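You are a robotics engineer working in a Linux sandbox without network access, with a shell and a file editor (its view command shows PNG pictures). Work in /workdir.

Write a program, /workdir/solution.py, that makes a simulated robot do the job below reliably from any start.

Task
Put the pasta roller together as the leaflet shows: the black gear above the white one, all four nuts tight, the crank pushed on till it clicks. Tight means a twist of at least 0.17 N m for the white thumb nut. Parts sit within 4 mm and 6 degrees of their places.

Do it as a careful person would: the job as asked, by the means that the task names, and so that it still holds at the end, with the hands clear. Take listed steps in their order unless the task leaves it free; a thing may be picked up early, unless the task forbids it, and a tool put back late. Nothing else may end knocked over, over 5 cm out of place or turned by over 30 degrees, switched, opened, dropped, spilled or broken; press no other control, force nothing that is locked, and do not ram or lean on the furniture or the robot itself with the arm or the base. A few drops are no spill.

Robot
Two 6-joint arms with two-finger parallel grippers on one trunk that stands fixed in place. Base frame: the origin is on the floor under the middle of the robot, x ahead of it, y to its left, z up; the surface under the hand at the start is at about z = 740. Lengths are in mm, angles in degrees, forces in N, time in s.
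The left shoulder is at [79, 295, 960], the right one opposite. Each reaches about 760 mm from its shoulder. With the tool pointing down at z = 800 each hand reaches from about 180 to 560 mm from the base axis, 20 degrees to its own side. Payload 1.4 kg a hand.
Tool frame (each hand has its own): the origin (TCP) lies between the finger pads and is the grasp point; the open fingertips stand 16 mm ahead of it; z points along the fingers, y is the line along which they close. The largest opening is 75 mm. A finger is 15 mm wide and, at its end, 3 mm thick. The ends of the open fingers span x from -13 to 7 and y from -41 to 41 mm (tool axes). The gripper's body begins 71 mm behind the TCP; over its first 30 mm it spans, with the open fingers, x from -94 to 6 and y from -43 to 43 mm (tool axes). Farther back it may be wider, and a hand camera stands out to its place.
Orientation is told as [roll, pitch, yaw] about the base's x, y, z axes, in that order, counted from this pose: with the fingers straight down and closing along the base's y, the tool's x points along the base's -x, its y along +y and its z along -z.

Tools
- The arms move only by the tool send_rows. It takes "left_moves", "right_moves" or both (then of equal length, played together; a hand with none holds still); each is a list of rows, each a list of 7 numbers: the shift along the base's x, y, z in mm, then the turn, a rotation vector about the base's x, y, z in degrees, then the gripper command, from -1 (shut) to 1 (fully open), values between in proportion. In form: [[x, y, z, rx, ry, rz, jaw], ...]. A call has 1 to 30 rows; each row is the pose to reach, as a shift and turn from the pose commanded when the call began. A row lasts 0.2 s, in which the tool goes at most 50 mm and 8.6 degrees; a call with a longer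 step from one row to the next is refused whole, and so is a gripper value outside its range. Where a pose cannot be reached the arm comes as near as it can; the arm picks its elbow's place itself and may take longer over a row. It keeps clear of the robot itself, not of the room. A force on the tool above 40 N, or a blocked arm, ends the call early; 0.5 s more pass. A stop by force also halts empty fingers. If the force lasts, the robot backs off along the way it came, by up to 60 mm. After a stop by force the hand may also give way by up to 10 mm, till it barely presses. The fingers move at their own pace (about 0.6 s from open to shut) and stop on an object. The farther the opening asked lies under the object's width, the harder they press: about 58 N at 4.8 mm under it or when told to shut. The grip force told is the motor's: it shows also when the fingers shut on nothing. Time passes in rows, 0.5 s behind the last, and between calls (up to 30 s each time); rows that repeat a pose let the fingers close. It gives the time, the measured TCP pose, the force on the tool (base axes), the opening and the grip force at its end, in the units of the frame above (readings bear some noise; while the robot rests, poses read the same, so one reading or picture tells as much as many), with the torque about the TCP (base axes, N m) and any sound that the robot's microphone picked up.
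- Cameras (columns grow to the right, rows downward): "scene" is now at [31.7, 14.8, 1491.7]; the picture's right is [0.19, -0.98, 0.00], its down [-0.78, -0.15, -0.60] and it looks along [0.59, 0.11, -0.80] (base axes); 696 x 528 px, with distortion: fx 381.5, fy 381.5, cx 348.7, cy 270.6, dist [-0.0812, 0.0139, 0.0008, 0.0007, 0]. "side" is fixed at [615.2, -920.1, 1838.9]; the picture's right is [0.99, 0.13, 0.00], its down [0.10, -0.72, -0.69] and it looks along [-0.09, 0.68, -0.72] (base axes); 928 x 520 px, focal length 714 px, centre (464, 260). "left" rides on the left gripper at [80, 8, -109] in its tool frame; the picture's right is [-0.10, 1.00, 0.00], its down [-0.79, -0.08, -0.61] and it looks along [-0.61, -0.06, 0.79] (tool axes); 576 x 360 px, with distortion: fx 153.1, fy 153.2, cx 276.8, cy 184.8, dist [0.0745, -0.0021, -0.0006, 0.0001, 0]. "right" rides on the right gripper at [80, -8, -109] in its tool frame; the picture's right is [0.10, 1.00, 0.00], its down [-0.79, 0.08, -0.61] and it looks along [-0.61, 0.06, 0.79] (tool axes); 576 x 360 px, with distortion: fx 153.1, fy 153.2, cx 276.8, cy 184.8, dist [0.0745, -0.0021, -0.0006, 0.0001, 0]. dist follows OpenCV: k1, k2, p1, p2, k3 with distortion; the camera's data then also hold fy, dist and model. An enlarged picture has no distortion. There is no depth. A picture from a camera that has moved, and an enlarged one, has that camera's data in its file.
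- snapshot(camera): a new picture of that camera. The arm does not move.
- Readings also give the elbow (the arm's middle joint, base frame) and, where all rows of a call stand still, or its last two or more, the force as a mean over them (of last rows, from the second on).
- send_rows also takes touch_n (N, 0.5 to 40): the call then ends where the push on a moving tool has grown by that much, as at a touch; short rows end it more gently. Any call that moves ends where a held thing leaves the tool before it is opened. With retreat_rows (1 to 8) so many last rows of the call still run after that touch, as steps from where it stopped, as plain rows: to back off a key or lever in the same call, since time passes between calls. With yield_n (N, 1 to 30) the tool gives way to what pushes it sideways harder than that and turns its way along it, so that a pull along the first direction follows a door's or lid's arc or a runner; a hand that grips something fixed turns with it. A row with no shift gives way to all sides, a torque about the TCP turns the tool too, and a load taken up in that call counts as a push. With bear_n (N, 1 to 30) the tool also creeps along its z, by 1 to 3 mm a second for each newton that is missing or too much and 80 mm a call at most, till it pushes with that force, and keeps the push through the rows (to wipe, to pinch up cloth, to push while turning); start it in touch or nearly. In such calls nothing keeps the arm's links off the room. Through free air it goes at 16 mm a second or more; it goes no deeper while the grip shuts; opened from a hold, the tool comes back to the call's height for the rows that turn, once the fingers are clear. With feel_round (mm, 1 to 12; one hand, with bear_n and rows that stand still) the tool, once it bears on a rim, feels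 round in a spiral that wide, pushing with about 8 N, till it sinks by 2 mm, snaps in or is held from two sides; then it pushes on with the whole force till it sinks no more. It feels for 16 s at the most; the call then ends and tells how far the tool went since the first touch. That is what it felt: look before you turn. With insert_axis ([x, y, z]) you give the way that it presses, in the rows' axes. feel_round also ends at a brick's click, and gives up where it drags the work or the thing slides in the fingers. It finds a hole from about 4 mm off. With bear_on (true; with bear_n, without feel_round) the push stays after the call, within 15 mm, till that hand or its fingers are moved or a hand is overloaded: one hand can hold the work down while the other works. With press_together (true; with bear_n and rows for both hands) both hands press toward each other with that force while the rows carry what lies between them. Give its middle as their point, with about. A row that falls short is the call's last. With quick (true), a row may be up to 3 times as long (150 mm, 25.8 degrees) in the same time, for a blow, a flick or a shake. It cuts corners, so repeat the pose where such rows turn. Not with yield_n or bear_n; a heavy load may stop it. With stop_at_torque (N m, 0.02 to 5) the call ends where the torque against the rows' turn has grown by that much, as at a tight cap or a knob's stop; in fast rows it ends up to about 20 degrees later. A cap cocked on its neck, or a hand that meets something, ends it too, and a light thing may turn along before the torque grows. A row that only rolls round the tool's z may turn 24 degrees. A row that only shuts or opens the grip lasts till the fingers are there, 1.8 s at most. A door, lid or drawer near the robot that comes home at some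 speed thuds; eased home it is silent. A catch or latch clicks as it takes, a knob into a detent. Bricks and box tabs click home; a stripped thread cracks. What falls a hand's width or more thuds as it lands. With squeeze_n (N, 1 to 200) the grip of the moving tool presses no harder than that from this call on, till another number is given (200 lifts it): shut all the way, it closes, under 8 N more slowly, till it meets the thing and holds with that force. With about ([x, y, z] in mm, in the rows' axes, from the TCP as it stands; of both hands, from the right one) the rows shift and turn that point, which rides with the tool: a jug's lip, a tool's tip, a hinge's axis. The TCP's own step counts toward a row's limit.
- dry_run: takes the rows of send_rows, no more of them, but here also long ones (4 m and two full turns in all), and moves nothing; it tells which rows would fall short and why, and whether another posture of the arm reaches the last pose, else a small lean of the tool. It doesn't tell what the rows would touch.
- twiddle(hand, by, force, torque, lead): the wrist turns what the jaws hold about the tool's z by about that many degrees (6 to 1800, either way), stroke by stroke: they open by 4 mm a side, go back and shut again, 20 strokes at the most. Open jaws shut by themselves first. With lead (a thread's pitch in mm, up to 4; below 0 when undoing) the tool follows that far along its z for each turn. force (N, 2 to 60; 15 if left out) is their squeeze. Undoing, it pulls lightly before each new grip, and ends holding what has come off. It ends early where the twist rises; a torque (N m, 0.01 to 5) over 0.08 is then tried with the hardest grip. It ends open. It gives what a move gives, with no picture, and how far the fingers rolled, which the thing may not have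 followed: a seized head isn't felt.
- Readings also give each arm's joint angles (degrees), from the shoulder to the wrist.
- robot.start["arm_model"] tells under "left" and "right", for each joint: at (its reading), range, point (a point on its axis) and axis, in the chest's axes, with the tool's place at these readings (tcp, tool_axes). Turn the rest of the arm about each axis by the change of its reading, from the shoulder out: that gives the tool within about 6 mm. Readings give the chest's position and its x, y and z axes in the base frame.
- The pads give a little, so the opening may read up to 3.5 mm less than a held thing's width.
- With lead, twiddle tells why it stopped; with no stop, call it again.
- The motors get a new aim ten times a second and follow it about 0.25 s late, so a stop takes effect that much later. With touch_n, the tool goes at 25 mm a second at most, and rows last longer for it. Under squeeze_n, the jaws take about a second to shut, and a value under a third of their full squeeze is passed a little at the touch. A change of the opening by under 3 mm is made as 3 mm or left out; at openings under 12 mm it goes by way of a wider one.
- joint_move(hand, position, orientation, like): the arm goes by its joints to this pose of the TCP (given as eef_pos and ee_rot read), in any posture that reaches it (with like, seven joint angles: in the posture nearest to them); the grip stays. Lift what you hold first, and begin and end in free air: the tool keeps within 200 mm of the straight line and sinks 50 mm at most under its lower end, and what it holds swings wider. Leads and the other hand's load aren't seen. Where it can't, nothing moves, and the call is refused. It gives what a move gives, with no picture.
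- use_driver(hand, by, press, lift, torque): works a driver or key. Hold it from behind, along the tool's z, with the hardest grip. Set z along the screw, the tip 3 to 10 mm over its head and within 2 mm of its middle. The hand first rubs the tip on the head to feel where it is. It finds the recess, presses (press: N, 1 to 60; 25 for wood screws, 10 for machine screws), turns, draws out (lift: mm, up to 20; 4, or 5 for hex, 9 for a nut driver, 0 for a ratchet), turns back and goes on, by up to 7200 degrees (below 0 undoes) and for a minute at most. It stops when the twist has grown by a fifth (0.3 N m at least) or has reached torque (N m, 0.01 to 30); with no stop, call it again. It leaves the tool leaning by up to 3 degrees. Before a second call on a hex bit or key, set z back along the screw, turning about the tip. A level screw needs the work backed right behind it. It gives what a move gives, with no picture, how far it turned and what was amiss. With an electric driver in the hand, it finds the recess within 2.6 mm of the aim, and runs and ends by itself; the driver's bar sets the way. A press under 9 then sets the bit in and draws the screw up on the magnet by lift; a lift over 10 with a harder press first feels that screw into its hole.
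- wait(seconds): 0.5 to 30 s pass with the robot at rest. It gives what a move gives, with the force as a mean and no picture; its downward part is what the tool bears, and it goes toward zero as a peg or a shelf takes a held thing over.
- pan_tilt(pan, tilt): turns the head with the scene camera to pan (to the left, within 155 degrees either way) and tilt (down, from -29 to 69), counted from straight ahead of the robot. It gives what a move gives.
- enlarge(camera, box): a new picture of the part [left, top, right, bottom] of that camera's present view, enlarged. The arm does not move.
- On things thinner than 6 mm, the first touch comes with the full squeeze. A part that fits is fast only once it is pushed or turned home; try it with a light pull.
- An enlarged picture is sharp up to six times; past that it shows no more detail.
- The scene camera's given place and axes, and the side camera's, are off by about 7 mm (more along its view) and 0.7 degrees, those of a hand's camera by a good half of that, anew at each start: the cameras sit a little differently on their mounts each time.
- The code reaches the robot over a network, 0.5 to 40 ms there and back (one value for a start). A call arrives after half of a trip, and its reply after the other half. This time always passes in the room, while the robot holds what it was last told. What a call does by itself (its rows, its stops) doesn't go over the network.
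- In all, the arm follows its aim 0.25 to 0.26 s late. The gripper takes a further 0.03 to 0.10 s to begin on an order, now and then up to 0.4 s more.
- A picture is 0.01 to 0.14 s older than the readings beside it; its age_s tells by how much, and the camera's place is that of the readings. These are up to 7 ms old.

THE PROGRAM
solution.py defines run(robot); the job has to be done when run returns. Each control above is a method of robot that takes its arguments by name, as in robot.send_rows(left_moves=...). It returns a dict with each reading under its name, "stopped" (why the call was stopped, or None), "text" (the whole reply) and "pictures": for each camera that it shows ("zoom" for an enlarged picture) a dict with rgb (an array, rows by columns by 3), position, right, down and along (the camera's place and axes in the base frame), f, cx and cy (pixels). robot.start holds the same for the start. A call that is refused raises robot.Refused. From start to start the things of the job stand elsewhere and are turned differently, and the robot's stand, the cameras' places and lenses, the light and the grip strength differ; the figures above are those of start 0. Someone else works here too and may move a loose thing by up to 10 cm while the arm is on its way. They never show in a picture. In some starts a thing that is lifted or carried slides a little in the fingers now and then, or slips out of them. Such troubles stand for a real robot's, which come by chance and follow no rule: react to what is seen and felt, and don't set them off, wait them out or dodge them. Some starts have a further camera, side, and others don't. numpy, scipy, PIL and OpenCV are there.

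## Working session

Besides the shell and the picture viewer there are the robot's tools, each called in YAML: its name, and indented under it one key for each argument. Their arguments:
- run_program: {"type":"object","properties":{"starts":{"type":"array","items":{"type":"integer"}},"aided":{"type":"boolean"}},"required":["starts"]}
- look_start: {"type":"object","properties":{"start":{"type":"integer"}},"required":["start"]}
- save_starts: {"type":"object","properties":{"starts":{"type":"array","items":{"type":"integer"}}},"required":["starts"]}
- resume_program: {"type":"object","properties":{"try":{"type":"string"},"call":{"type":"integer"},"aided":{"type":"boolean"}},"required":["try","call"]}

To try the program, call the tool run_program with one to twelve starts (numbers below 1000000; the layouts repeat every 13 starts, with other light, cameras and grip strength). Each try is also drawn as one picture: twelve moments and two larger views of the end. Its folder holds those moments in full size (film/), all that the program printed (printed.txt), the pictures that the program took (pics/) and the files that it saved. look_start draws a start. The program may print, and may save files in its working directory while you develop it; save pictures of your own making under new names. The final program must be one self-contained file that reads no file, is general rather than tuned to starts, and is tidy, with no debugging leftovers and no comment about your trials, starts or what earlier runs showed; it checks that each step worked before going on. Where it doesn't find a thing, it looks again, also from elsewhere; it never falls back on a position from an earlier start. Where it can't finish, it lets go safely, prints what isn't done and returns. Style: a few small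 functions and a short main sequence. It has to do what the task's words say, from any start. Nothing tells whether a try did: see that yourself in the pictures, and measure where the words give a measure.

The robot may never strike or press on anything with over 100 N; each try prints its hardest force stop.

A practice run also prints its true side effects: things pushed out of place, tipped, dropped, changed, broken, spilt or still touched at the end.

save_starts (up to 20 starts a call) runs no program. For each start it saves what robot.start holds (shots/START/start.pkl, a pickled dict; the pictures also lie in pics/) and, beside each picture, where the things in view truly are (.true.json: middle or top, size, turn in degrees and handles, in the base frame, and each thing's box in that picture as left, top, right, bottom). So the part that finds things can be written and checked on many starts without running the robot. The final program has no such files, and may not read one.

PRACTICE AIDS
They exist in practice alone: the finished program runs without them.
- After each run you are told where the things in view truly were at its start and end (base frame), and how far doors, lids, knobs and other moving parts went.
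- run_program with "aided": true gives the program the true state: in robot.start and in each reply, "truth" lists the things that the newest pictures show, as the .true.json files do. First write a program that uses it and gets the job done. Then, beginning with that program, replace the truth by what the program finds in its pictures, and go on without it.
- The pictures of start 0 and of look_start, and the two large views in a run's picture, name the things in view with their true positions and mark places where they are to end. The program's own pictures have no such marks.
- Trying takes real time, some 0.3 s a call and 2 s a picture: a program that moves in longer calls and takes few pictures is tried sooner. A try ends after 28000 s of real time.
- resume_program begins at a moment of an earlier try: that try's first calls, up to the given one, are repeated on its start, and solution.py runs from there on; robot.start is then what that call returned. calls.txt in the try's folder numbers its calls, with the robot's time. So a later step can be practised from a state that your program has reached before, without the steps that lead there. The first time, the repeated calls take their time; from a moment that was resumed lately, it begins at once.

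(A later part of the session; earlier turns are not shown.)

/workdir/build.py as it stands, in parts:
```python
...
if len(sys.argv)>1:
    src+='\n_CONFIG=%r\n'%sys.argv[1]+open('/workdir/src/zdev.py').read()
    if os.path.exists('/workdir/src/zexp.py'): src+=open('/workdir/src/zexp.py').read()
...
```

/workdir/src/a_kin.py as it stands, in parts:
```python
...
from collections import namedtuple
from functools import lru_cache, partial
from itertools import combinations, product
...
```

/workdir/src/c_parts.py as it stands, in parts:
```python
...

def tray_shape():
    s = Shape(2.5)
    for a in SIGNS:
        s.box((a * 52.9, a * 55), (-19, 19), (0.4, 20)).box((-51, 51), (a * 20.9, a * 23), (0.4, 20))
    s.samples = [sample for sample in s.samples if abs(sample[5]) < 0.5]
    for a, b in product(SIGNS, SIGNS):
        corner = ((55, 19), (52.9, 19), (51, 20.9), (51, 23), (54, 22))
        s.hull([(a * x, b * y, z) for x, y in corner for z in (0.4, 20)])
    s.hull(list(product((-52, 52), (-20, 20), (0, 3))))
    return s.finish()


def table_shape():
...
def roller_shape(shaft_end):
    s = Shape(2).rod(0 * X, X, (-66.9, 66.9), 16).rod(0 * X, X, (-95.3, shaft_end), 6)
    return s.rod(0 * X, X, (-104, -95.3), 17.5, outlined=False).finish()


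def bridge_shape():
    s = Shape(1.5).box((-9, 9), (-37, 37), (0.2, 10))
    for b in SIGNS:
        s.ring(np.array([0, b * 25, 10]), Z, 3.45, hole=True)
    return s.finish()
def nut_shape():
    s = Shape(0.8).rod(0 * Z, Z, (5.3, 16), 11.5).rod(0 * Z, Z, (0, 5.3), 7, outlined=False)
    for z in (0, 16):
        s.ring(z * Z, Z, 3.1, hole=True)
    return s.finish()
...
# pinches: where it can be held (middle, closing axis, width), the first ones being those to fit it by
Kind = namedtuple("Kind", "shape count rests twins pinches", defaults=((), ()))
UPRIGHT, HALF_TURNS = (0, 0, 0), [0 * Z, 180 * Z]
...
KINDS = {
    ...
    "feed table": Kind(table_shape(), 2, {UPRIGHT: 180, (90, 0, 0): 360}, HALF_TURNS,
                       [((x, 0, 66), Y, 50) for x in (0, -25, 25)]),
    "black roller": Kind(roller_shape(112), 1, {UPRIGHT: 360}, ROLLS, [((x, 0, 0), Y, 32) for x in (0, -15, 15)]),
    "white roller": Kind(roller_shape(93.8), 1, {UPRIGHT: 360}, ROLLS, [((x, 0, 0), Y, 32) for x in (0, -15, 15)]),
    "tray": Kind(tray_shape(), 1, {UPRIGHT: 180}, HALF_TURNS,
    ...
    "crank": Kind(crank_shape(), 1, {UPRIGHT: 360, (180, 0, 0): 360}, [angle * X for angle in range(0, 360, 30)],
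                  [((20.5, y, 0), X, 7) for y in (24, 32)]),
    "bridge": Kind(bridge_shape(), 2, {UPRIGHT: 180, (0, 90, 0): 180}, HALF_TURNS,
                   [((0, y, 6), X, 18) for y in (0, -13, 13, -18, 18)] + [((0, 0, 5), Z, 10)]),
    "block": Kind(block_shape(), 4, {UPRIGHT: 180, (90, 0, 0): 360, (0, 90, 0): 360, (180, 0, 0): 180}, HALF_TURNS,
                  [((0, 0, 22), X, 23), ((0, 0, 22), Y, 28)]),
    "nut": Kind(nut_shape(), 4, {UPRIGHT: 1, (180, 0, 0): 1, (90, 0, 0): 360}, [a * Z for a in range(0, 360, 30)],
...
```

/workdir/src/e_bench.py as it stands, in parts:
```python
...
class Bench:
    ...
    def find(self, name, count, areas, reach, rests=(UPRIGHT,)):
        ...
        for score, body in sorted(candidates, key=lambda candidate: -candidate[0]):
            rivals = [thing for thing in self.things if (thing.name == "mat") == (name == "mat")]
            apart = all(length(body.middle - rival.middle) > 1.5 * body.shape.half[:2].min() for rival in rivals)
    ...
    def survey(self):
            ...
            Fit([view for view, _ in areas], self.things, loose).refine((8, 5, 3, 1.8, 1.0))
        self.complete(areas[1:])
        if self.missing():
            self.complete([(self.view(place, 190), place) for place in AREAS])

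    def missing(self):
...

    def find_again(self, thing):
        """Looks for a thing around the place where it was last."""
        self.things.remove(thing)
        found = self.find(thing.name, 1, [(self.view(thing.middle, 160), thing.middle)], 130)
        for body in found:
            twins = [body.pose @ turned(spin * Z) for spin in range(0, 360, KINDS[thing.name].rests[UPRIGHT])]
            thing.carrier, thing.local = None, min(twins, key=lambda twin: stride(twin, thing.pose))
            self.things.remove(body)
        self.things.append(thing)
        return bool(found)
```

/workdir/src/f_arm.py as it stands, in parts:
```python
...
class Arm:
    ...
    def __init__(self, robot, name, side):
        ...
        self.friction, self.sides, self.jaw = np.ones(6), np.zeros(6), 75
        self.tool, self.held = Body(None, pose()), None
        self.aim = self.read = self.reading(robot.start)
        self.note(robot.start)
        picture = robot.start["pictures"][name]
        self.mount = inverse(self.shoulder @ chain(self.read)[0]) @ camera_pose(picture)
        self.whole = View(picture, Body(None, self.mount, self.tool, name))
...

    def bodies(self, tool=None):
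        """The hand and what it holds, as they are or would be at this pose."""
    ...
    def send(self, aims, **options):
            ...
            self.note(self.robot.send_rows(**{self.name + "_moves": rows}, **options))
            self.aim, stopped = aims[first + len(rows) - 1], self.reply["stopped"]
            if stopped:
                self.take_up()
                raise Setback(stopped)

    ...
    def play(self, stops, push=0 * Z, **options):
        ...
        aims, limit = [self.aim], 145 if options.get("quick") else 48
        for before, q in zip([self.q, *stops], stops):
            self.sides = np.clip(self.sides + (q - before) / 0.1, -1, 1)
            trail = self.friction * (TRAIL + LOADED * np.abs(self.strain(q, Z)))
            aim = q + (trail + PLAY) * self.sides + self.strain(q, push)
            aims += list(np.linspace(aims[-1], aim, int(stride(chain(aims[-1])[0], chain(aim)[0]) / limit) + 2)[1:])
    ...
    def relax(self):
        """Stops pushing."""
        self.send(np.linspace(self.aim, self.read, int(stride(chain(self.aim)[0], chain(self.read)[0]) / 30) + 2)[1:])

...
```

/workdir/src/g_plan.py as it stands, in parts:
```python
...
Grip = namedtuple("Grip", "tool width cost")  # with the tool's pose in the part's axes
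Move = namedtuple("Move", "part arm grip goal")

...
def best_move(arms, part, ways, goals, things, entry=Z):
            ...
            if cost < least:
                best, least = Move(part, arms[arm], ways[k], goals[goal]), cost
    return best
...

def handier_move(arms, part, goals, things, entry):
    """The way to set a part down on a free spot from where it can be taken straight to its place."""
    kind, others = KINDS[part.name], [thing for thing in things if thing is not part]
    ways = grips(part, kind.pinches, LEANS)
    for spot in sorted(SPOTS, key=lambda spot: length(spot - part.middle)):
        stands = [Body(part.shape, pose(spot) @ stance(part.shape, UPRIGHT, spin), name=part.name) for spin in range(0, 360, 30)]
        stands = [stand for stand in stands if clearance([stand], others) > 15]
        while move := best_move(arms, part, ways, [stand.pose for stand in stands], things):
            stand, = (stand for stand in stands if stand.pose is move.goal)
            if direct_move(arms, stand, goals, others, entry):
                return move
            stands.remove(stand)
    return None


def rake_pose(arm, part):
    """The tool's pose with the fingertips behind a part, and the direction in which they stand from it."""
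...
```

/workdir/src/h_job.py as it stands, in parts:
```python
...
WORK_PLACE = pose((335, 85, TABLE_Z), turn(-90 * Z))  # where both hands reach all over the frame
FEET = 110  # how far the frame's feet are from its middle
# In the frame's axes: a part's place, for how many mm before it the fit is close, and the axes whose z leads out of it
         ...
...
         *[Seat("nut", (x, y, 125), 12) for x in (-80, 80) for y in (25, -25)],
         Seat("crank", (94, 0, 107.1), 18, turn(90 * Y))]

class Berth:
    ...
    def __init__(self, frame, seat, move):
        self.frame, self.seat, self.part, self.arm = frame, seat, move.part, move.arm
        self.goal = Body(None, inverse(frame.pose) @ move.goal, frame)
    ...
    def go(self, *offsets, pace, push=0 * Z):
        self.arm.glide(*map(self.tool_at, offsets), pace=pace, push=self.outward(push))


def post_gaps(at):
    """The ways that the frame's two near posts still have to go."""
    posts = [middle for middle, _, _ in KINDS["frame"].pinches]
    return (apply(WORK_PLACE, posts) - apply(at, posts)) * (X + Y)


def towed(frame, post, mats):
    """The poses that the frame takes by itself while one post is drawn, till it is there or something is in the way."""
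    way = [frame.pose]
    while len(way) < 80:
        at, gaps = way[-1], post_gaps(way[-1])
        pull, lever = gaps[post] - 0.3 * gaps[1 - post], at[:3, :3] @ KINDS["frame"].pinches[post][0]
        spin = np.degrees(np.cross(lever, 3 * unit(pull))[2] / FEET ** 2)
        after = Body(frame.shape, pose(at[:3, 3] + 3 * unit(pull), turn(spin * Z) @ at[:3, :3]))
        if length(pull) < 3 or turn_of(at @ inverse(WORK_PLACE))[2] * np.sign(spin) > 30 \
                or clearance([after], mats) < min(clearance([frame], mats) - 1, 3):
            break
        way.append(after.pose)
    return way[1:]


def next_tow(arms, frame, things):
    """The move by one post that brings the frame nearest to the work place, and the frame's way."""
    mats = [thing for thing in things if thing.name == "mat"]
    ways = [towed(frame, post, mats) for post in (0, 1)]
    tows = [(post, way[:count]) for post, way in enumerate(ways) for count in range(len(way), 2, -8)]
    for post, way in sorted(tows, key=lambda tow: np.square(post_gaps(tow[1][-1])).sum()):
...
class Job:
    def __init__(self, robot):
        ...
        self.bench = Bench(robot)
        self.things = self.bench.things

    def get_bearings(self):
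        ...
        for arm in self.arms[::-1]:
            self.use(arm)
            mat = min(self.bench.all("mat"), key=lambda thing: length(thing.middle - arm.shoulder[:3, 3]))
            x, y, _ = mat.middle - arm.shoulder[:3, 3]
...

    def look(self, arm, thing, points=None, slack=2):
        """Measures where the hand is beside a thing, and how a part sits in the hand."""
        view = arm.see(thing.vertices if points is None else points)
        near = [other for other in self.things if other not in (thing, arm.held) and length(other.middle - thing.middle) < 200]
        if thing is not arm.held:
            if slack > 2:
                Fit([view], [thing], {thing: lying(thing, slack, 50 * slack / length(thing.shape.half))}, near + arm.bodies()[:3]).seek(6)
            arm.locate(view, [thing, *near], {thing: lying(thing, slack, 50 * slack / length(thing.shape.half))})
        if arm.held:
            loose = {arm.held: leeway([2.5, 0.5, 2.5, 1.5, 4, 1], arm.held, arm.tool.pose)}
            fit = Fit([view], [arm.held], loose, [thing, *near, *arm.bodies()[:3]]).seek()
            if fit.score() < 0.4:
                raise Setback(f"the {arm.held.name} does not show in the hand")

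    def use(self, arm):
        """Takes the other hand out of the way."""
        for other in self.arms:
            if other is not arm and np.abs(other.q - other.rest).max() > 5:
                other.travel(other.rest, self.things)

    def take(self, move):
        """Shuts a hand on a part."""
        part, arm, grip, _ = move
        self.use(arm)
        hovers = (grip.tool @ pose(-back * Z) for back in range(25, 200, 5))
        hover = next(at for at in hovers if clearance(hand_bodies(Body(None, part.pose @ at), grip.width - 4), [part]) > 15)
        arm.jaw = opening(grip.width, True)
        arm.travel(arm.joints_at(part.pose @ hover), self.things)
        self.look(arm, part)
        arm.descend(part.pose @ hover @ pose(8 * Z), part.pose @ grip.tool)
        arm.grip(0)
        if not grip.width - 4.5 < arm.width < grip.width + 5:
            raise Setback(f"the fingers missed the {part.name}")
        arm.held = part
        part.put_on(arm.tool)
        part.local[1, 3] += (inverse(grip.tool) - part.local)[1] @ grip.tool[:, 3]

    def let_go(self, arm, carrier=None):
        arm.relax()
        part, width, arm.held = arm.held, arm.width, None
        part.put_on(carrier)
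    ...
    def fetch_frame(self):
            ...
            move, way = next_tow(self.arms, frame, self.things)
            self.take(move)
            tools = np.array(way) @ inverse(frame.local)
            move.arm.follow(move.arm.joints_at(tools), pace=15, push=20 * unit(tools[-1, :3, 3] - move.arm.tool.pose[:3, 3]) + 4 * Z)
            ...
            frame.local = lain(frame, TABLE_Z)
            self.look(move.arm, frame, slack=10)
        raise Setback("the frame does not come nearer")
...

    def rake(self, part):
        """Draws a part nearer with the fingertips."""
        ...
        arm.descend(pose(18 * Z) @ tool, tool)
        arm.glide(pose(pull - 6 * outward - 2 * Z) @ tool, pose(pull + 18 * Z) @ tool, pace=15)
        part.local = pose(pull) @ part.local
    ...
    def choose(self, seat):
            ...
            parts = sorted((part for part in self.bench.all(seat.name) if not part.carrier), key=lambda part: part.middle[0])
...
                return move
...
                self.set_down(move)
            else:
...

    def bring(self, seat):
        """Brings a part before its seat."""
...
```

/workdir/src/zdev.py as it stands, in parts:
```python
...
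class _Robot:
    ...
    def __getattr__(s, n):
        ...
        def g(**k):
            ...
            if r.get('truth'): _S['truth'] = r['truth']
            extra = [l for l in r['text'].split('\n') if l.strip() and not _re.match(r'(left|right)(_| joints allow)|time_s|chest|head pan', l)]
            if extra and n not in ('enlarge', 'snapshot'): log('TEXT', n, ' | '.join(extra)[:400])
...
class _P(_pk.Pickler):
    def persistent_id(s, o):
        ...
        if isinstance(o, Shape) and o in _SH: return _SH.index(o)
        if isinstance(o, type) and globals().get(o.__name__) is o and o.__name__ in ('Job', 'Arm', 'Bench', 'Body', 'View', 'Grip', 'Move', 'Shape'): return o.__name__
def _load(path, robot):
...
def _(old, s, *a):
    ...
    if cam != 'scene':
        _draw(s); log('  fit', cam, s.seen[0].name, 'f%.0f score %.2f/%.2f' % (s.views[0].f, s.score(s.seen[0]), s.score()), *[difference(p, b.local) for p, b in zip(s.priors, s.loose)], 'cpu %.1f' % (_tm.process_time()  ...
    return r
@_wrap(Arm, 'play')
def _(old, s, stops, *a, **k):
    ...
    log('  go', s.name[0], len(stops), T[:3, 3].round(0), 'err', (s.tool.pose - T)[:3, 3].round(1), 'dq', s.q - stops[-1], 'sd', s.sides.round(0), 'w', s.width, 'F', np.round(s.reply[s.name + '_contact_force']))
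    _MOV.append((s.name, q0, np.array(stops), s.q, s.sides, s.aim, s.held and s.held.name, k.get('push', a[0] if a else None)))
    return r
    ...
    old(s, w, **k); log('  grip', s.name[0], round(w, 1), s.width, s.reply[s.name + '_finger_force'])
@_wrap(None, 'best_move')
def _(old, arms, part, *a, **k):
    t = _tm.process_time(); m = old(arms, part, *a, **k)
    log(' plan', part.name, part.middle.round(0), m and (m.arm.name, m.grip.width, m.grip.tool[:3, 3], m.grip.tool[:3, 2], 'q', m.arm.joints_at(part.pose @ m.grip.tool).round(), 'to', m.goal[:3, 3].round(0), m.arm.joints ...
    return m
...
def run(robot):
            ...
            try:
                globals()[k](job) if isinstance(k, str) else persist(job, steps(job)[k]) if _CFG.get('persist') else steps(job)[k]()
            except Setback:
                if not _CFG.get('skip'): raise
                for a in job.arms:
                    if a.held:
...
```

```bash
cd /workdir && python - <<'E'
from ed import *
fn('c_parts.py','tray_shape','''
def tray_shape():
    s = Shape(2)
    rim = [[np.sign(spoke) * (49.85, 17.8, 0) + radius * spoke + 20 * Z for radius in (2.7, 5.35)]
           for spoke in spokes(Z, 12) @ turn(15 * Z)]
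    for before, after in zip(rim, rim[1:] + rim[:1]):
        s.hull([corner - drop * Z for corner in before + after for drop in (0, 20)])
        for a, b in zip(before, after):
            s.line(a, b)
    s.hull(list(product((-52, 52), (-20, 20), (0, 3))))
    return s.finish()
''')
sub('c_parts.py','s.ring(np.array([0, b * 25, 10]), Z, 3.45','s.ring(np.array([0, b * 25.05, 10]), Z, 3.75','box((-9, 9), (-37, 37), (0.2, 10))','box((-8.85, 8.85), (-36.9, 36.9), (0.1, 10))',
'(5.3, 16), 11.5)','(5.3, 16), 11.65)','Z, 3.1, hole','Z, 3.18, hole',
'''Kind = namedtuple("Kind", "shape count rests twins pinches", defaults=((), ()))''','''Kind = namedtuple("Kind", "shape count rests twins pinches weight", defaults=((), (), 0))''',
'for x in (0, -25, 25)]),','for x in (0, -25, 25)], 0.8),',
'roller_shape(112), 1, {UPRIGHT: 360}, ROLLS, [((x, 0, 0), Y, 32) for x in (0, -15, 15)])','roller_shape(111.5), 1, {UPRIGHT: 360}, ROLLS, [((x, 0, 0), Y, 32) for x in (0, -15, 15)], 3.5)',
'roller_shape(93.8), 1, {UPRIGHT: 360}, ROLLS, [((x, 0, 0), Y, 32) for x in (0, -15, 15)])','roller_shape(93.8), 1, {UPRIGHT: 360}, ROLLS, [((x, 0, 0), Y, 32) for x in (0, -15, 15)], 3.5)',
'(-104, -95.3), 17.5','(-104, -95.3), 17',
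'for y in (0, -13, 13, -18, 18)] + [((0, 0, 5), Z, 10)])','for y in (0, -13, 13, -20, 20, -27, 27)] + [((0, 0, 5), Z, 10)], 0.5)',
'((0, 0, 22), Y, 28)])','((0, 0, 22), Y, 28)], 0.9)','for y in (24, 32)])','for y in (24, 32)], 0.5)')
sub('f_arm.py','''            if stopped:
                self.take_up()
''','''            if stopped:
                self.aim = self.read
''','''        self.aim = self.read
        self.note(self.robot.joint_move(hand=self.name, position=self.reply[self.name + "_eef_pos"],
                                        orientation=self.reply[self.name + "_ee_rot"]))
''','''        with suppress(self.robot.Refused):
            reply = self.robot.joint_move(hand=self.name, position=self.reply[self.name + "_eef_pos"],
                                          orientation=self.reply[self.name + "_ee_rot"])
            self.aim = self.read
            self.note(reply)
''','''        for before, q in zip([self.q, *stops], stops):
''','''        pushes = np.broadcast_to(push + (KINDS[self.held.name].weight if self.held else 0) * Z, (len(stops), 3))
        for before, q, force in zip([self.q, *stops], stops, pushes):
''','self.sides + self.strain(q, push)','self.sides + self.strain(q, force)',
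'''            self.aim, stopped = aims''','''            self.heard += self.reply["text"].partition("heard:")[2].partition("\\n")[0]
            self.aim, stopped = aims''',
'self.tool, self.held = Body(None, pose()), None','self.tool, self.held, self.heard = Body(None, pose()), None, ""')
sub('a_kin.py','from functools','from contextlib import suppress\nfrom functools')
sub('g_plan.py','Move = namedtuple("Move", "part arm grip goal")','Move = namedtuple("Move", "part arm grip goal cost")',
'Move(part, arms[arm], ways[k], goals[goal]), cost','Move(part, arms[arm], ways[k], goals[goal], cost), cost')
fn('g_plan.py','handier_move','''
def handier_move(arms, part, goals, things, entry):
    """The best way to set a part down on a free spot from where it can be taken straight to its place."""
    kind, others, moves = KINDS[part.name], [thing for thing in things if thing is not part], []
    ways, period = grips(part, kind.pinches, LEANS), max(kind.rests[UPRIGHT], 30)
    for spot, spin in product(SPOTS, range(0, period, 30)):
        twins = [pose(spot) @ stance(part.shape, UPRIGHT, angle) for angle in range(spin, 360, period)]
        stand = Body(part.shape, twins[0], name=part.name)
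        if clearance([stand], others) > 15 and (onward := direct_move(arms, stand, goals, others, entry)):
            moves.append((onward.cost, twins))
    best, least = None, np.inf
    for onward, twins in sorted(moves, key=lambda move: move[0]):
        if onward < least and (move := best_move(arms, part, ways, twins, things)) and onward + move.cost < least:
            best, least = move, onward + move.cost
    return best
''')
fn('e_bench.py','find_again','''
    def find_again(self, thing):
        """Looks for a large thing around the place where it was last."""
        self.things.remove(thing)
        found = self.find(thing.name, 1, [(self.view(thing.middle, 200), thing.middle)], 130)
        for body in found:
            thing.local = min([body.pose @ turned(twin) for twin in HALF_TURNS], key=lambda twin: stride(twin, thing.pose))
            self.things.remove(body)
        self.things.append(thing)

    def review(self, doubtful):
        """Looks whether the loose things still lie where they did, and for those that do not."""
        areas = []
        for thing in [thing for thing in self.things if not thing.carrier]:
            if all(length((thing.middle - place)[:2]) > 130 for _, place in areas):
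                areas.append((self.view(thing.middle, 160), thing.middle))
            view, _ = min(areas, key=lambda area: length(thing.middle - area[1]))
            fit = Fit([view], [thing], {thing: lying(thing, 3, 2)}, self.things).seek()
            if thing.name in ("frame", "mat"):
                if fit.score() < 0.5:
                    self.find_again(thing)
            elif thing is doubtful or fit.score() < 0.5:
                self.things.remove(thing)
        self.complete(areas, toppled=True)
''')
fn('e_bench.py','complete','''
    def complete(self, areas, toppled=False):
        """Looks for the missing things in these areas, and then all over the table."""
        for _ in range(2):
            for name, count in self.missing().items():
                self.find(name, count, areas, 150, KINDS[name].rests if toppled else [UPRIGHT])
            if not self.missing() or len(areas) == len(AREAS):
                return
            areas = [(self.view(place, 190), place) for place in AREAS]
''')
sub('e_bench.py','''        if self.missing():
            self.complete([(self.view(place, 190), place) for place in AREAS])
''','','''rivals = [thing for thing in self.things if (thing.name == "mat") == (name == "mat")]''',
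'''rivals = [thing for thing in self.things if (thing.name == "mat") == (name == "mat") and name != "frame"]''')
s=open('src/h_job.py').read()
s=s[:s.index('    def look(self')]+'''    def look(self, arm, thing, points=None, slack=2):
        """Measures where the hand is beside a thing, and how a part sits in the hand."""
        view = arm.see(thing.vertices if points is None else points)
        near = [other for other in self.things if other not in (thing, arm.held) and length(other.middle - thing.middle) < 200]
        loose = {thing: lying(thing, slack, 50 * slack / length(thing.shape.half))}
        if slack > 2:
            Fit([view], [thing], loose, near + arm.bodies()[:3]).seek(6)
        arm.locate(view, [thing, *near], loose)
        if arm.held:
            arm.measure_hold(view, [thing, *near])

    def use(self, arm):
        """Takes the other hand out of the way."""
        for other in self.arms:
            if other is not arm and np.abs(other.q - other.rest).max() > 5:
                other.travel(other.rest, self.things)

    def take(self, move):
        """Shuts a hand on a part."""
        part, arm, grip = move[:3]
        self.handled = part
        self.use(arm)
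        hovers = (grip.tool @ pose(-back * Z) for back in range(25, 200, 5))
        hover = next(at for at in hovers if clearance(hand_bodies(Body(None, part.pose @ at), grip.width - 4), [part]) > 15)
        arm.jaw = opening(grip.width, True)
        arm.travel(arm.joints_at(part.pose @ hover), self.things)
        self.look(arm, part)
        arm.descend(part.pose @ hover @ pose(8 * Z), part.pose @ grip.tool)
        arm.grip(0)
        if not max(grip.width - 4.5, 1) < arm.width < grip.width + 5:
            raise Setback(f"the fingers missed the {part.name}")
        arm.held, self.origin = part, part.pose
        part.put_on(arm.tool)
        part.local[1, 3] += (inverse(grip.tool) - part.local)[1] @ grip.tool[:, 3]

    def let_go(self, arm):
        arm.relax()
        part, width, arm.held = arm.held, arm.width, None
        part.put_on(None)
        arm.jaw = opening(width + 1, False)
        arm.send([arm.read])
        aways = (arm.tool.pose @ pose(-back * Z) for back in range(15, 200, 5))
        arm.glide(next(at for at in aways if clearance(hand_bodies(Body(None, at), width - 4), [part]) > 8), pace=25)

    def fetch_frame(self, near_enough=18):
        """Draws the frame to the work place, by one post after the other."""
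        frame, pull = self.frame, 26
        for _ in range(10):
            if length(post_gaps(frame.pose)).max() < near_enough:
                return
            move, way = next_tow(self.arms, frame, self.things)
            self.take(move)
            arm, post = move.arm, inverse(frame.local)
            ahead = unit((way[-1] @ post - arm.tool.pose)[:3, 3])
            with suppress(Setback):
                arm.follow(arm.joints_at(np.array(way) @ post), pace=15, push=pull * ahead)
            self.let_go(arm)
            frame.local = lain(frame, TABLE_Z)
            arm.take_up()
            self.look(arm, frame, slack=10)
            pull = np.clip(pull + ((way[-1] - frame.pose) @ post)[:3, 3] @ ahead / 8, 18, 32)
        raise Setback("the frame does not come nearer")

    def put(self, arm, goal):
        """Sets the held part down."""
        part = arm.held
        tool = goal @ inverse(part.local)
        arm.travel(arm.joints_at(pose(14 * Z) @ tool), self.things)
        arm.glide(pose(-1.5 * Z) @ tool, pace=5, push=-2 * Z)
        self.let_go(arm)
        part.local = lain(part, apply(goal, part.shape.vertices)[:, 2].min())
        self.look(arm, part, slack=4)

'''+s[s.index('    def rake(self'):s.index('    def bring(self')].replace('self.set_down(move)','self.take(move)\n                self.put(move.arm, move.goal)').replace('slack=6','slack=10').replace('''        self.use(arm)
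        tool, outward''','''        self.handled = part
        self.use(arm)
        tool, outward''').replace('pull - 6 * outward - 2 * Z','pull - 12 * outward - 2 * Z').replace('''            if move := direct_move''','''            if not parts:
                raise Setback(f"no {seat.name} to be seen")
            if move := direct_move''')+'''    def watch(self, berth):
        """Measures where the held part is before its seat."""
        mouth = apply(berth.part_at(0 * Z), berth.part.shape.middle)
        self.look(berth.arm, self.frame, np.vstack([berth.part.vertices, mouth + 45 * spokes(Z, 8)]), 1)

    def insert(self, berth):
        for attempt in range(6):
            self.watch(berth)
            if not berth.enter(attempt):
                continue
            for force in (0, 8):
                berth.press(force)
                self.watch(berth)
                if berth.is_home():
                    return
            berth.go(8 * Z, pace=12)
        raise Setback(f"the {berth.part.name} does not go in")

    def mount(self, seat):
        self.fetch_frame(40)
        move = self.choose(seat)
        berth = self.berth = Berth(self.frame, seat, move)
        self.take(move)
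        berth.arm.travel(berth.arm.joints_at(berth.tool_at(12 * Z)), self.things)
        self.insert(berth)
        self.let_go(berth.arm)
        berth.part.carrier, berth.part.local = self.frame, berth.goal.local

    def clear_hand(self, arm):
        """Puts back what a hand holds, and takes it out of the way."""
        part = arm.held
        arm.note(self.robot.wait(seconds=0.5))
        arm.take_up()
        if part is self.frame:
            self.let_go(arm)
        elif part and arm.width > 1.5:
            if self.berth and self.berth.part is part and length(self.berth.gap()) < 30:
                self.berth.go(10 * Z, pace=12)
            self.put(arm, self.origin)
        elif part:
            arm.held = None
            part.put_on(None)
        elif arm.jaw == 0:
            arm.grip(arm.width + 10)
        arm.travel(arm.rest, self.things)

    def persist(self, step, *arguments):
        """Does a step; after a setback it clears the hands, looks over the bench and tries again."""
        for attempt in range(TRIES):
            try:
                if attempt:
                    for arm in self.arms:
                        self.clear_hand(arm)
                    self.bench.review(self.handled)
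                return step(*arguments)
            except (Setback, self.robot.Refused):
                if attempt == TRIES - 1:
                    raise


def steps(job):
    return [job.get_bearings, job.fetch_frame, *[partial(job.mount, seat) for seat in SEATS]]
'''
open('src/h_job.py','w').write(s)
sub('h_job.py','''        self.arm.glide(*map(self.tool_at, offsets), pace=pace, push=self.outward(push))''','''        self.arm.glide(*map(self.tool_at, offsets), pace=pace, push=self.outward(push))

    def enter(self, attempt):
        """Sets the part on the rim of its seat and slides it across; tells whether it has dropped in."""
        if self.gap()[2] > 3 or length(self.gap()[:2]) > 3.5:
            for _ in range(3):
                self.go(5 * Z, pace=6)
                if length(self.gap()[:2]) < 2:
                    break
            self.go(-2 * Z, pace=4)
        for sweep in range(5):
            aside, height = self.gap() * (X + Y), self.gap()[2]
            if height < -2.5 or sweep == 4:
                return height < -2.5 and length(aside) < 3.5
            across = unit(0.2 * attempt * spokes(Z, 4)[sweep] - aside)
            self.go(aside + (length(aside) + 1.5) * across - Z, pace=1.5, push=self.drag * across - 5 * Z)
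            self.drag = np.clip(self.drag + 0.25 * (1.5 - self.gap() @ across), 0, 7)

    def press(self, rocking):
        """Pushes the part down its seat, rocking it with so many N."""
        home = -self.seat.depth * Z
        if rocking:
            pushes = [self.outward(rocking * (0.6 * spoke - Z)) for spoke in spokes(Z, 12)]
            self.arm.play(self.arm.joints_at(np.array([self.tool_at(home + 2 * spoke) for spoke in spokes(Z, 12)])), np.array(pushes))
        self.go(home, pace=12, push=-4 * Z)

    def is_home(self):
        misses = (self.part.vertices - apply(self.goal.pose, self.part.shape.vertices)) @ self.outward(Z)
        return misses.max() < 2.6 and length(self.gap()[:2]) < 2.8''',
'self.part, self.arm = frame, seat, move.part, move.arm','self.part, self.arm, self.drag = frame, seat, move.part, move.arm, 1.5',
'FEET = 110','TRIES = 5\nFEET = 110',
'''        self.things = self.bench.things
''','''        self.robot, self.things = robot, self.bench.things
        self.frame = self.handled = self.origin = self.berth = None
''','(x, y, 125), 12)','(x, y, 131), 6)','Seat("crank", (94, 0, 107.1), 18,','Seat("crank", (100, 0, 107.1), 9.5,')
sub('f_arm.py','''    def bodies(self''','''    def measure_hold(self, view, others):
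        """Finds how the held part sits between the fingers, also if it has slid."""
        part, begin, results = self.held, self.held.local, []
        for spreads, handicap in (([1, 0.5, 2, 1.2, 3, 1], 0), ([5, 0.5, 6, 1.2, 10, 1], 0.08)):
            part.local = begin
            fit = Fit([view], [part], {part: leeway(spreads, part, self.tool.pose)}, others + self.bodies()[:3]).seek()
            results.append((fit.score() - handicap, part.local))
        score, part.local = max(results, key=lambda result: result[0])
        if score < 0.35:
            part.local = begin
            raise Setback(f"the {part.name} does not show in the hand")

    def bodies(self''','''        self.send(np.linspace(self.aim, self.read, int(stride(chain(self.aim)[0], chain(self.read)[0]) / 30) + 2)[1:])''',
'''        self.send(np.linspace(self.aim, self.read, int(stride(chain(self.aim)[0], chain(self.read)[0]) / 40) + 2)[1:])''')
s=open('src/zdev.py').read()
s=s[:s.index("@_wrap(Job, 'bring')")]+'''@_wrap(Job, 'insert')
def _(old, s, b):
    _S['b'] = b; old(s, b)
'''+s[s.index("def _gap"):]
s=s.replace("persist(job, steps(job)[k])","job.persist(steps(job)[k])")
a=s.index("                for a in job.arms:\n"); b=s.index("            if not isinstance(k, str)")
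s=s[:a]+"                for a in job.arms: job.clear_hand(a)\n"+s[b:]
s=s.replace("k.get('push', a[0] if a else None)))","k.get('push', a[0] if a else None), s.read, np.r_[s.reply[s.name + '_contact_force'], s.reply[s.name + '_moment']]))")
s=s.replace("""@_wrap(None, 'best_move')
def _(old, arms, part, *a, **k):
    t = _tm.process_time(); m = old(arms, part, *a, **k)
""","""@_wrap(Job, 'take')
def _(old, s, m):
    part = m.part
""").replace(""", 'cpu %.1f' % (_tm.process_time() - t))
    return m""",""", 'cost %.0f' % m.cost, 'cpu %.0f' % _tm.process_time())
    old(s, m)""").replace("'Grip', 'Move', 'Shape')","'Grip', 'Move', 'Shape', 'Berth', 'Seat')").replace("|chest|head pan'","|chest|head pan|stops so far'")
open('src/zdev.py','w').write(s)
E
python t_plan.py 10 | sed 's/  */ /g'
```

```text
start 10
 stage right 46 [21. -1. 25.] [-0.1 0.1 -0.99] [ 11. 67. 50. 56. 4. -107.] [ 310. -320. 740.] [ 8. 31. 122. 36. -1. 52.]
 tray right 46 [-35. 0. 26.] [-0. 0. -1.] [ -3. 19. 139. 22. -0. 63.] [335. 85. 754.] [55. 57. 66. 57. -0. 35.] 10.9s
 feed table left 50 [ 0. 0. 66.] [-0.5 0. -0.87] [15. 68. 37. 68. 29. 76.] [395. 85. 754.] [-27. 28. 108. 29. -26. -60.] 0.4s
 stage left 50 [ 0. 0. 66.] [-0.1 0.41 -0.91] [ 13. 67. 45. 43. 1. -102.] [ 290. -100. 740.] [-71. 58. 63. 56. 25. -21.]
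 feed table left 50 [-25. 0. 66.] [-0. 0. -1.] [-61. 54. 65. 61. 0. -29.] [275. 85. 754.] [-47. 21. 119. 41. 0. -43.] 5.3s
 stage right 23 [ 0. 0. 22.] [ 0. 0. -1.] [ 4. 42. 97. 41. -0. -10.] [ 290. -100. 740.] [ 49. 29. 123. 28. -0. 71.]
 block left 23 [ 0. 0. 30.] [ 0. 0. -1.] [-60. 65. 52. 63. -0. 0.] [335. 165. 786.] [-23. 26. 111. 42. -0. 23.] 12.6s
 block right 23 [ 0. 0. 34.] [ 0. 0. -1.] [ 13. 44. 90. 46. -0. -19.] [335. 5. 786.] [ 44. 44. 80. 56. -0. -44.] 0.1s
 white roller left 32 [-15. 0. 1.] [ 0.1 0. -0.99] [ 16. 37. 104. 40. -6. -103.] [335. 85. 813.] [-39. 27. 110. 39. -5. -50.] 0.2s
 block right 23 [ 0. 2. 30.] [ 0. -0.21 -0.98] [ 19. 62. 60. 69. 5. -25.] [335. 165. 820.] [ 67. 59. 49. 67. -11. 113.] 0.1s
 block right 23 [ 0. 0. 30.] [ 0. 0. -1.] [ 28. 58. 65. 57. -0. -34.] [335. 5. 820.] [ 44. 42. 76. 61. -0. -44.] 0.1s
 black roller left 32 [0. 0. 1.] [-0. 0. -1.] [ 10. 49. 83. 47. 0. -97.] [335. 85. 847.] [-43. 29. 99. 52. 0. -47.] 0.1s
 bridge left 18 [ 0. 20. 18.] [ 0. 0. -1.] [ 3. 69. 46. 65. -0. -90.] [335. 165. 855.] [-24. 17. 110. 53. -0. 24.] 0.2s
 rake 34.0
 bridge left 18 [ 0. -20. 18.] [ 0. 0. -1.] [ 8. 66. 51. 62. -0. 85.] [335. 5. 855.] [-45. 36. 82. 62. -0. 45.] 6.7s
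 stage right 23.5 [ 0. 0. 22.] [ 0. 0. -1.] [ 3. 56. 71. 53. -0. -9.] [ 290. -100. 740.] [ 33. 27. 127. 26. -0. -93.]
 nut left 23.5 [ 0. 0. 22.] [ 0. 0. -1.] [-60. 66. 52. 61. -0. 0.] [360. 165. 871.] [-31. 20. 102. 59. -0. -59.] 1.6s
 stage right 23.5 [ 0. 0. 22.] [ 0. 0. -1.] [ 11. 59. 64. 57. -0. -17.] [ 290. -100. 740.] [ 49. 29. 123. 28. -0. 71.]
 nut left 23.5 [ 0. 0. 22.] [ 0. 0. -1.] [-60. 66. 52. 61. -0. 0.] [310. 165. 871.] [-37. 7. 118. 55. -0. -83.] 1.7s
 nut right 23.5 [ 0. -0. 22.] [-0. 0. -1.] [25. 60. 62. 58. -0. 59.] [360. 5. 871.] [51. 35. 79. 66. -0. 99.] 0.1s
 nut right 23.5 [ 0. 0. 22.] [-0. -0. -1.] [ 22. 64. 55. 61. -0. -88.] [310. 5. 871.] [ 46. 36. 77. 67. -0. -46.] 0.1s
 crank right 7 [20. 19. 8.] [ 0. 0.5 -0.87] [ 8. 54. 77. 19. -7. -12.] [335. -15. 847.] [ 38. 40. 81. 58. 0. -38.] 0.1s
```

```bash
cd /workdir && wc -l src/*.py && cat src/h_job.py
```

```text
  125 src/a_kin.py
  142 src/b_shape.py
  131 src/c_parts.py
  246 src/d_vision.py
  124 src/e_bench.py
  175 src/f_arm.py
  109 src/g_plan.py
  295 src/h_job.py
  112 src/zdev.py
   42 src/zexp.py
 1501 total


# ---------------------------------------------------------------- handling parts

WORK_PLACE = pose((335, 85, TABLE_Z), turn(-90 * Z))  # where both hands reach all over the frame
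TRIES = 5
FEET = 110  # how far the frame's feet are from its middle
# In the frame's axes: a part's place, for how many mm before it the fit is close, and the axes whose z leads out of it
Seat = namedtuple("Seat", "name place depth axes", defaults=[np.eye(3)])
SEATS = [Seat("tray", (0, 0, 13.6), 4.3),
         *[Seat("feed table", (0, y, 13.6), 8.5) for y in (60, -60)],
         *[Seat("block", (x, 0, 46.1), 69) for x in (-80, 80)], Seat("white roller", (0, 0, 73.1), 22),
         *[Seat("block", (x, 0, 80.1), 35) for x in (-80, 80)], Seat("black roller", (0, 0, 107.1), 22),
         *[Seat("bridge", (x, 0, 115), 22) for x in (-80, 80)],
         *[Seat("nut", (x, y, 131), 6) for x in (-80, 80) for y in (25, -25)],
         Seat("crank", (100, 0, 107.1), 9.5, turn(90 * Y))]


class Berth:
    """A part on its way into a seat. Offsets are in the seat's axes, counted from its mouth."""

    def __init__(self, frame, seat, move):
        self.frame, self.seat, self.part, self.arm, self.drag = frame, seat, move.part, move.arm, 1.5
        self.goal = Body(None, inverse(frame.pose) @ move.goal, frame)

    def outward(self, offset):
        return self.frame.pose[:3, :3] @ self.seat.axes @ offset

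    def gap(self):
        return (self.part.pose - self.goal.pose)[:3, 3] @ self.outward(np.eye(3)) - self.seat.depth * Z

    def part_at(self, offset):
        return pose(self.outward(offset + self.seat.depth * Z)) @ self.goal.pose

    def tool_at(self, offset):
        return self.part_at(offset) @ inverse(self.part.local)

    def go(self, *offsets, pace, push=0 * Z):
        self.arm.glide(*map(self.tool_at, offsets), pace=pace, push=self.outward(push))

    def enter(self, attempt):
        """Sets the part on the rim of its seat and slides it across; tells whether it has dropped in."""
        if self.gap()[2] > 3 or length(self.gap()[:2]) > 3.5:
            for _ in range(3):
                self.go(5 * Z, pace=6)
                if length(self.gap()[:2]) < 2:
                    break
            self.go(-2 * Z, pace=4)
        for sweep in range(5):
            aside, height = self.gap() * (X + Y), self.gap()[2]
            if height < -2.5 or sweep == 4:
                return height < -2.5 and length(aside) < 3.5
            across = unit(0.2 * attempt * spokes(Z, 4)[sweep] - aside)
            self.go(aside + (length(aside) + 1.5) * across - Z, pace=1.5, push=self.drag * across - 5 * Z)
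            self.drag = np.clip(self.drag + 0.25 * (1.5 - self.gap() @ across), 0, 7)

    def press(self, rocking):
        """Pushes the part down its seat, rocking it with so many N."""
        home = -self.seat.depth * Z
        if rocking:
            pushes = [self.outward(rocking * (0.6 * spoke - Z)) for spoke in spokes(Z, 12)]
            self.arm.play(self.arm.joints_at(np.array([self.tool_at(home + 2 * spoke) for spoke in spokes(Z, 12)])), np.array(pushes))
        self.go(home, pace=12, push=-4 * Z)

    def is_home(self):
        misses = (self.part.vertices - apply(self.goal.pose, self.part.shape.vertices)) @ self.outward(Z)
        return misses.max() < 2.6 and length(self.gap()[:2]) < 2.8


def post_gaps(at):
    """The ways that the frame's two near posts still have to go."""
    posts = [middle for middle, _, _ in KINDS["frame"].pinches]
    return (apply(WORK_PLACE, posts) - apply(at, posts)) * (X + Y)


def towed(frame, post, mats):
    """The poses that the frame takes by itself while one post is drawn, till it is there or something is in the way."""
    way = [frame.pose]
    while len(way) < 80:
        at, gaps = way[-1], post_gaps(way[-1])
        pull, lever = gaps[post] - 0.3 * gaps[1 - post], at[:3, :3] @ KINDS["frame"].pinches[post][0]
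        spin = np.degrees(np.cross(lever, 3 * unit(pull))[2] / FEET ** 2)
        after = Body(frame.shape, pose(at[:3, 3] + 3 * unit(pull), turn(spin * Z) @ at[:3, :3]))
        if length(pull) < 3 or turn_of(at @ inverse(WORK_PLACE))[2] * np.sign(spin) > 30 \
                or clearance([after], mats) < min(clearance([frame], mats) - 1, 3):
            break
        way.append(after.pose)
    return way[1:]


def next_tow(arms, frame, things):
    """The move by one post that brings the frame nearest to the work place, and the frame's way."""
    mats = [thing for thing in things if thing.name == "mat"]
    ways = [towed(frame, post, mats) for post in (0, 1)]
    tows = [(post, way[:count]) for post, way in enumerate(ways) for count in range(len(way), 2, -8)]
    for post, way in sorted(tows, key=lambda tow: np.square(post_gaps(tow[1][-1])).sum()):
        if move := best_move(arms, frame, grips(frame, [KINDS["frame"].pinches[post]]), way[-1:], things):
            return move, way
    raise Setback("no way to draw the frame nearer")


class Job:
    def __init__(self, robot):
        self.arms = [Arm(robot, "left", 1), Arm(robot, "right", -1)]
        for arm in self.arms:
            arm.prepare()
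        self.bench = Bench(robot)
        self.robot, self.things = robot, self.bench.things
        self.frame = self.handled = self.origin = self.berth = None

    def get_bearings(self):
        """Finds the things, and lets each hand see its side of the bench."""
        self.bench.survey()
        self.frame, = self.bench.all("frame")
        if self.frame.pose[1, 0] > 0:
            self.frame.local = self.frame.local @ turned(180 * Z)
        for arm in self.arms[::-1]:
            self.use(arm)
            mat = min(self.bench.all("mat"), key=lambda thing: length(thing.middle - arm.shoulder[:3, 3]))
            x, y, _ = mat.middle - arm.shoulder[:3, 3]
            for q in [(0, -5, 120, 45, 0, 0), (0, 45, 48, 75, 0, 85), (-28, 25, 85, 62, 0, 0)]:
                arm.travel(np.multiply(q, [arm.side, 1, 1, 1, 1, arm.side]) + np.eye(6)[0] * np.degrees(np.arctan2(y, x)), self.things)
                self.look(arm, mat)

    def look(self, arm, thing, points=None, slack=2):
        """Measures where the hand is beside a thing, and how a part sits in the hand."""
        view = arm.see(thing.vertices if points is None else points)
        near = [other for other in self.things if other not in (thing, arm.held) and length(other.middle - thing.middle) < 200]
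        loose = {thing: lying(thing, slack, 50 * slack / length(thing.shape.half))}
        if slack > 2:
            Fit([view], [thing], loose, near + arm.bodies()[:3]).seek(6)
        arm.locate(view, [thing, *near], loose)
        if arm.held:
            arm.measure_hold(view, [thing, *near])

    def use(self, arm):
        """Takes the other hand out of the way."""
        for other in self.arms:
            if other is not arm and np.abs(other.q - other.rest).max() > 5:
                other.travel(other.rest, self.things)

    def take(self, move):
        """Shuts a hand on a part."""
        part, arm, grip = move[:3]
        self.handled = part
        self.use(arm)
        hovers = (grip.tool @ pose(-back * Z) for back in range(25, 200, 5))
        hover = next(at for at in hovers if clearance(hand_bodies(Body(None, part.pose @ at), grip.width - 4), [part]) > 15)
        arm.jaw = opening(grip.width, True)
        arm.travel(arm.joints_at(part.pose @ hover), self.things)
        self.look(arm, part)
        arm.descend(part.pose @ hover @ pose(8 * Z), part.pose @ grip.tool)
        arm.grip(0)
        if not max(grip.width - 4.5, 1) < arm.width < grip.width + 5:
            raise Setback(f"the fingers missed the {part.name}")
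        arm.held, self.origin = part, part.pose
        part.put_on(arm.tool)
        part.local[1, 3] += (inverse(grip.tool) - part.local)[1] @ grip.tool[:, 3]

    def let_go(self, arm):
        arm.relax()
        part, width, arm.held = arm.held, arm.width, None
        part.put_on(None)
        arm.jaw = opening(width + 1, False)
        arm.send([arm.read])
        aways = (arm.tool.pose @ pose(-back * Z) for back in range(15, 200, 5))
        arm.glide(next(at for at in aways if clearance(hand_bodies(Body(None, at), width - 4), [part]) > 8), pace=25)

    def fetch_frame(self, near_enough=18):
        """Draws the frame to the work place, by one post after the other."""
        frame, pull = self.frame, 26
        for _ in range(10):
            if length(post_gaps(frame.pose)).max() < near_enough:
                return
            move, way = next_tow(self.arms, frame, self.things)
            self.take(move)
            arm, post = move.arm, inverse(frame.local)
            ahead = unit((way[-1] @ post - arm.tool.pose)[:3, 3])
            with suppress(Setback):
                arm.follow(arm.joints_at(np.array(way) @ post), pace=15, push=pull * ahead)
            self.let_go(arm)
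            frame.local = lain(frame, TABLE_Z)
            arm.take_up()
            self.look(arm, frame, slack=10)
            pull = np.clip(pull + ((way[-1] - frame.pose) @ post)[:3, 3] @ ahead / 8, 18, 32)
        raise Setback("the frame does not come nearer")

    def put(self, arm, goal):
        """Sets the held part down."""
        part = arm.held
        tool = goal @ inverse(part.local)
        arm.travel(arm.joints_at(pose(14 * Z) @ tool), self.things)
        arm.glide(pose(-1.5 * Z) @ tool, pace=5, push=-2 * Z)
        self.let_go(arm)
        part.local = lain(part, apply(goal, part.shape.vertices)[:, 2].min())
        self.look(arm, part, slack=4)

    def rake(self, part):
        """Draws a part nearer with the fingertips."""
        arm = min(self.arms, key=lambda arm: length(part.middle - arm.shoulder[:3, 3]))
        self.handled = part
        self.use(arm)
        tool, outward = rake_pose(arm, part)
        arm.jaw = min(0.55 * np.ptp(part.vertices @ tool[:3, 1]), 75)
        arm.travel(arm.joints_at(pose(25 * Z - 10 * outward) @ tool), self.things)
        self.look(arm, part)
        tool, outward = rake_pose(arm, part)
        others, pull = [thing for thing in self.things if thing is not part and thing.name != "mat"], 0 * Z
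        while length((part.middle + pull - arm.shoulder[:3, 3])[:2]) > 505 and length(pull) < 130 \
                and clearance([Body(part.shape, pose(pull - 5 * outward) @ part.pose)], others) > 15:
            pull = pull - 5 * outward
        arm.descend(pose(18 * Z) @ tool, tool)
        arm.glide(pose(pull - 12 * outward - 2 * Z) @ tool, pose(pull + 18 * Z) @ tool, pace=15)
        part.local = pose(pull) @ part.local
        self.look(arm, part, slack=10)

    def choose(self, seat):
        """The way to bring a loose part to its seat. A part that lies awkwardly is first put handy."""
        goals = [self.frame.pose @ pose(seat.place) @ turned(twin) for twin in KINDS[seat.name].twins]
        entry = self.frame.pose[:3, :3] @ seat.axes @ (seat.depth * Z)
        for _ in range(3):
            parts = sorted((part for part in self.bench.all(seat.name) if not part.carrier), key=lambda part: part.middle[0])
            if not parts:
                raise Setback(f"no {seat.name} to be seen")
            if move := direct_move(self.arms, parts[0], goals, self.things, entry):
                return move
            if move := handier_move(self.arms, parts[0], goals, self.things, entry):
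                self.take(move)
                self.put(move.arm, move.goal)
            else:
                self.rake(parts[0])
        raise Setback(f"no way to take the {seat.name}")

    def watch(self, berth):
        """Measures where the held part is before its seat."""
        mouth = apply(berth.part_at(0 * Z), berth.part.shape.middle)
        self.look(berth.arm, self.frame, np.vstack([berth.part.vertices, mouth + 45 * spokes(Z, 8)]), 1)

    def insert(self, berth):
        for attempt in range(6):
            self.watch(berth)
            if not berth.enter(attempt):
                continue
            for force in (0, 8):
                berth.press(force)
                self.watch(berth)
                if berth.is_home():
                    return
            berth.go(8 * Z, pace=12)
        raise Setback(f"the {berth.part.name} does not go in")

    def mount(self, seat):
        self.fetch_frame(40)
        move = self.choose(seat)
        berth = self.berth = Berth(self.frame, seat, move)
        self.take(move)
        berth.arm.travel(berth.arm.joints_at(berth.tool_at(12 * Z)), self.things)
        self.insert(berth)
        self.let_go(berth.arm)
        berth.part.carrier, berth.part.local = self.frame, berth.goal.local

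    def clear_hand(self, arm):
        """Puts back what a hand holds, and takes it out of the way."""
        part = arm.held
        arm.note(self.robot.wait(seconds=0.5))
        arm.take_up()
        if part is self.frame:
            self.let_go(arm)
        elif part and arm.width > 1.5:
            if self.berth and self.berth.part is part and length(self.berth.gap()) < 30:
                self.berth.go(10 * Z, pace=12)
            self.put(arm, self.origin)
        elif part:
            arm.held = None
            part.put_on(None)
        elif arm.jaw == 0:
            arm.grip(arm.width + 10)
        arm.travel(arm.rest, self.things)

    def persist(self, step, *arguments):
        """Does a step; after a setback it clears the hands, looks over the bench and tries again."""
        for attempt in range(TRIES):
            try:
                if attempt:
                    for arm in self.arms:
                        self.clear_hand(arm)
                    self.bench.review(self.handled)
                return step(*arguments)
            except (Setback, self.robot.Refused):
                if attempt == TRIES - 1:
                    raise


def steps(job):
    return [job.get_bearings, job.fetch_frame, *[partial(job.mount, seat) for seat in SEATS]]
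```

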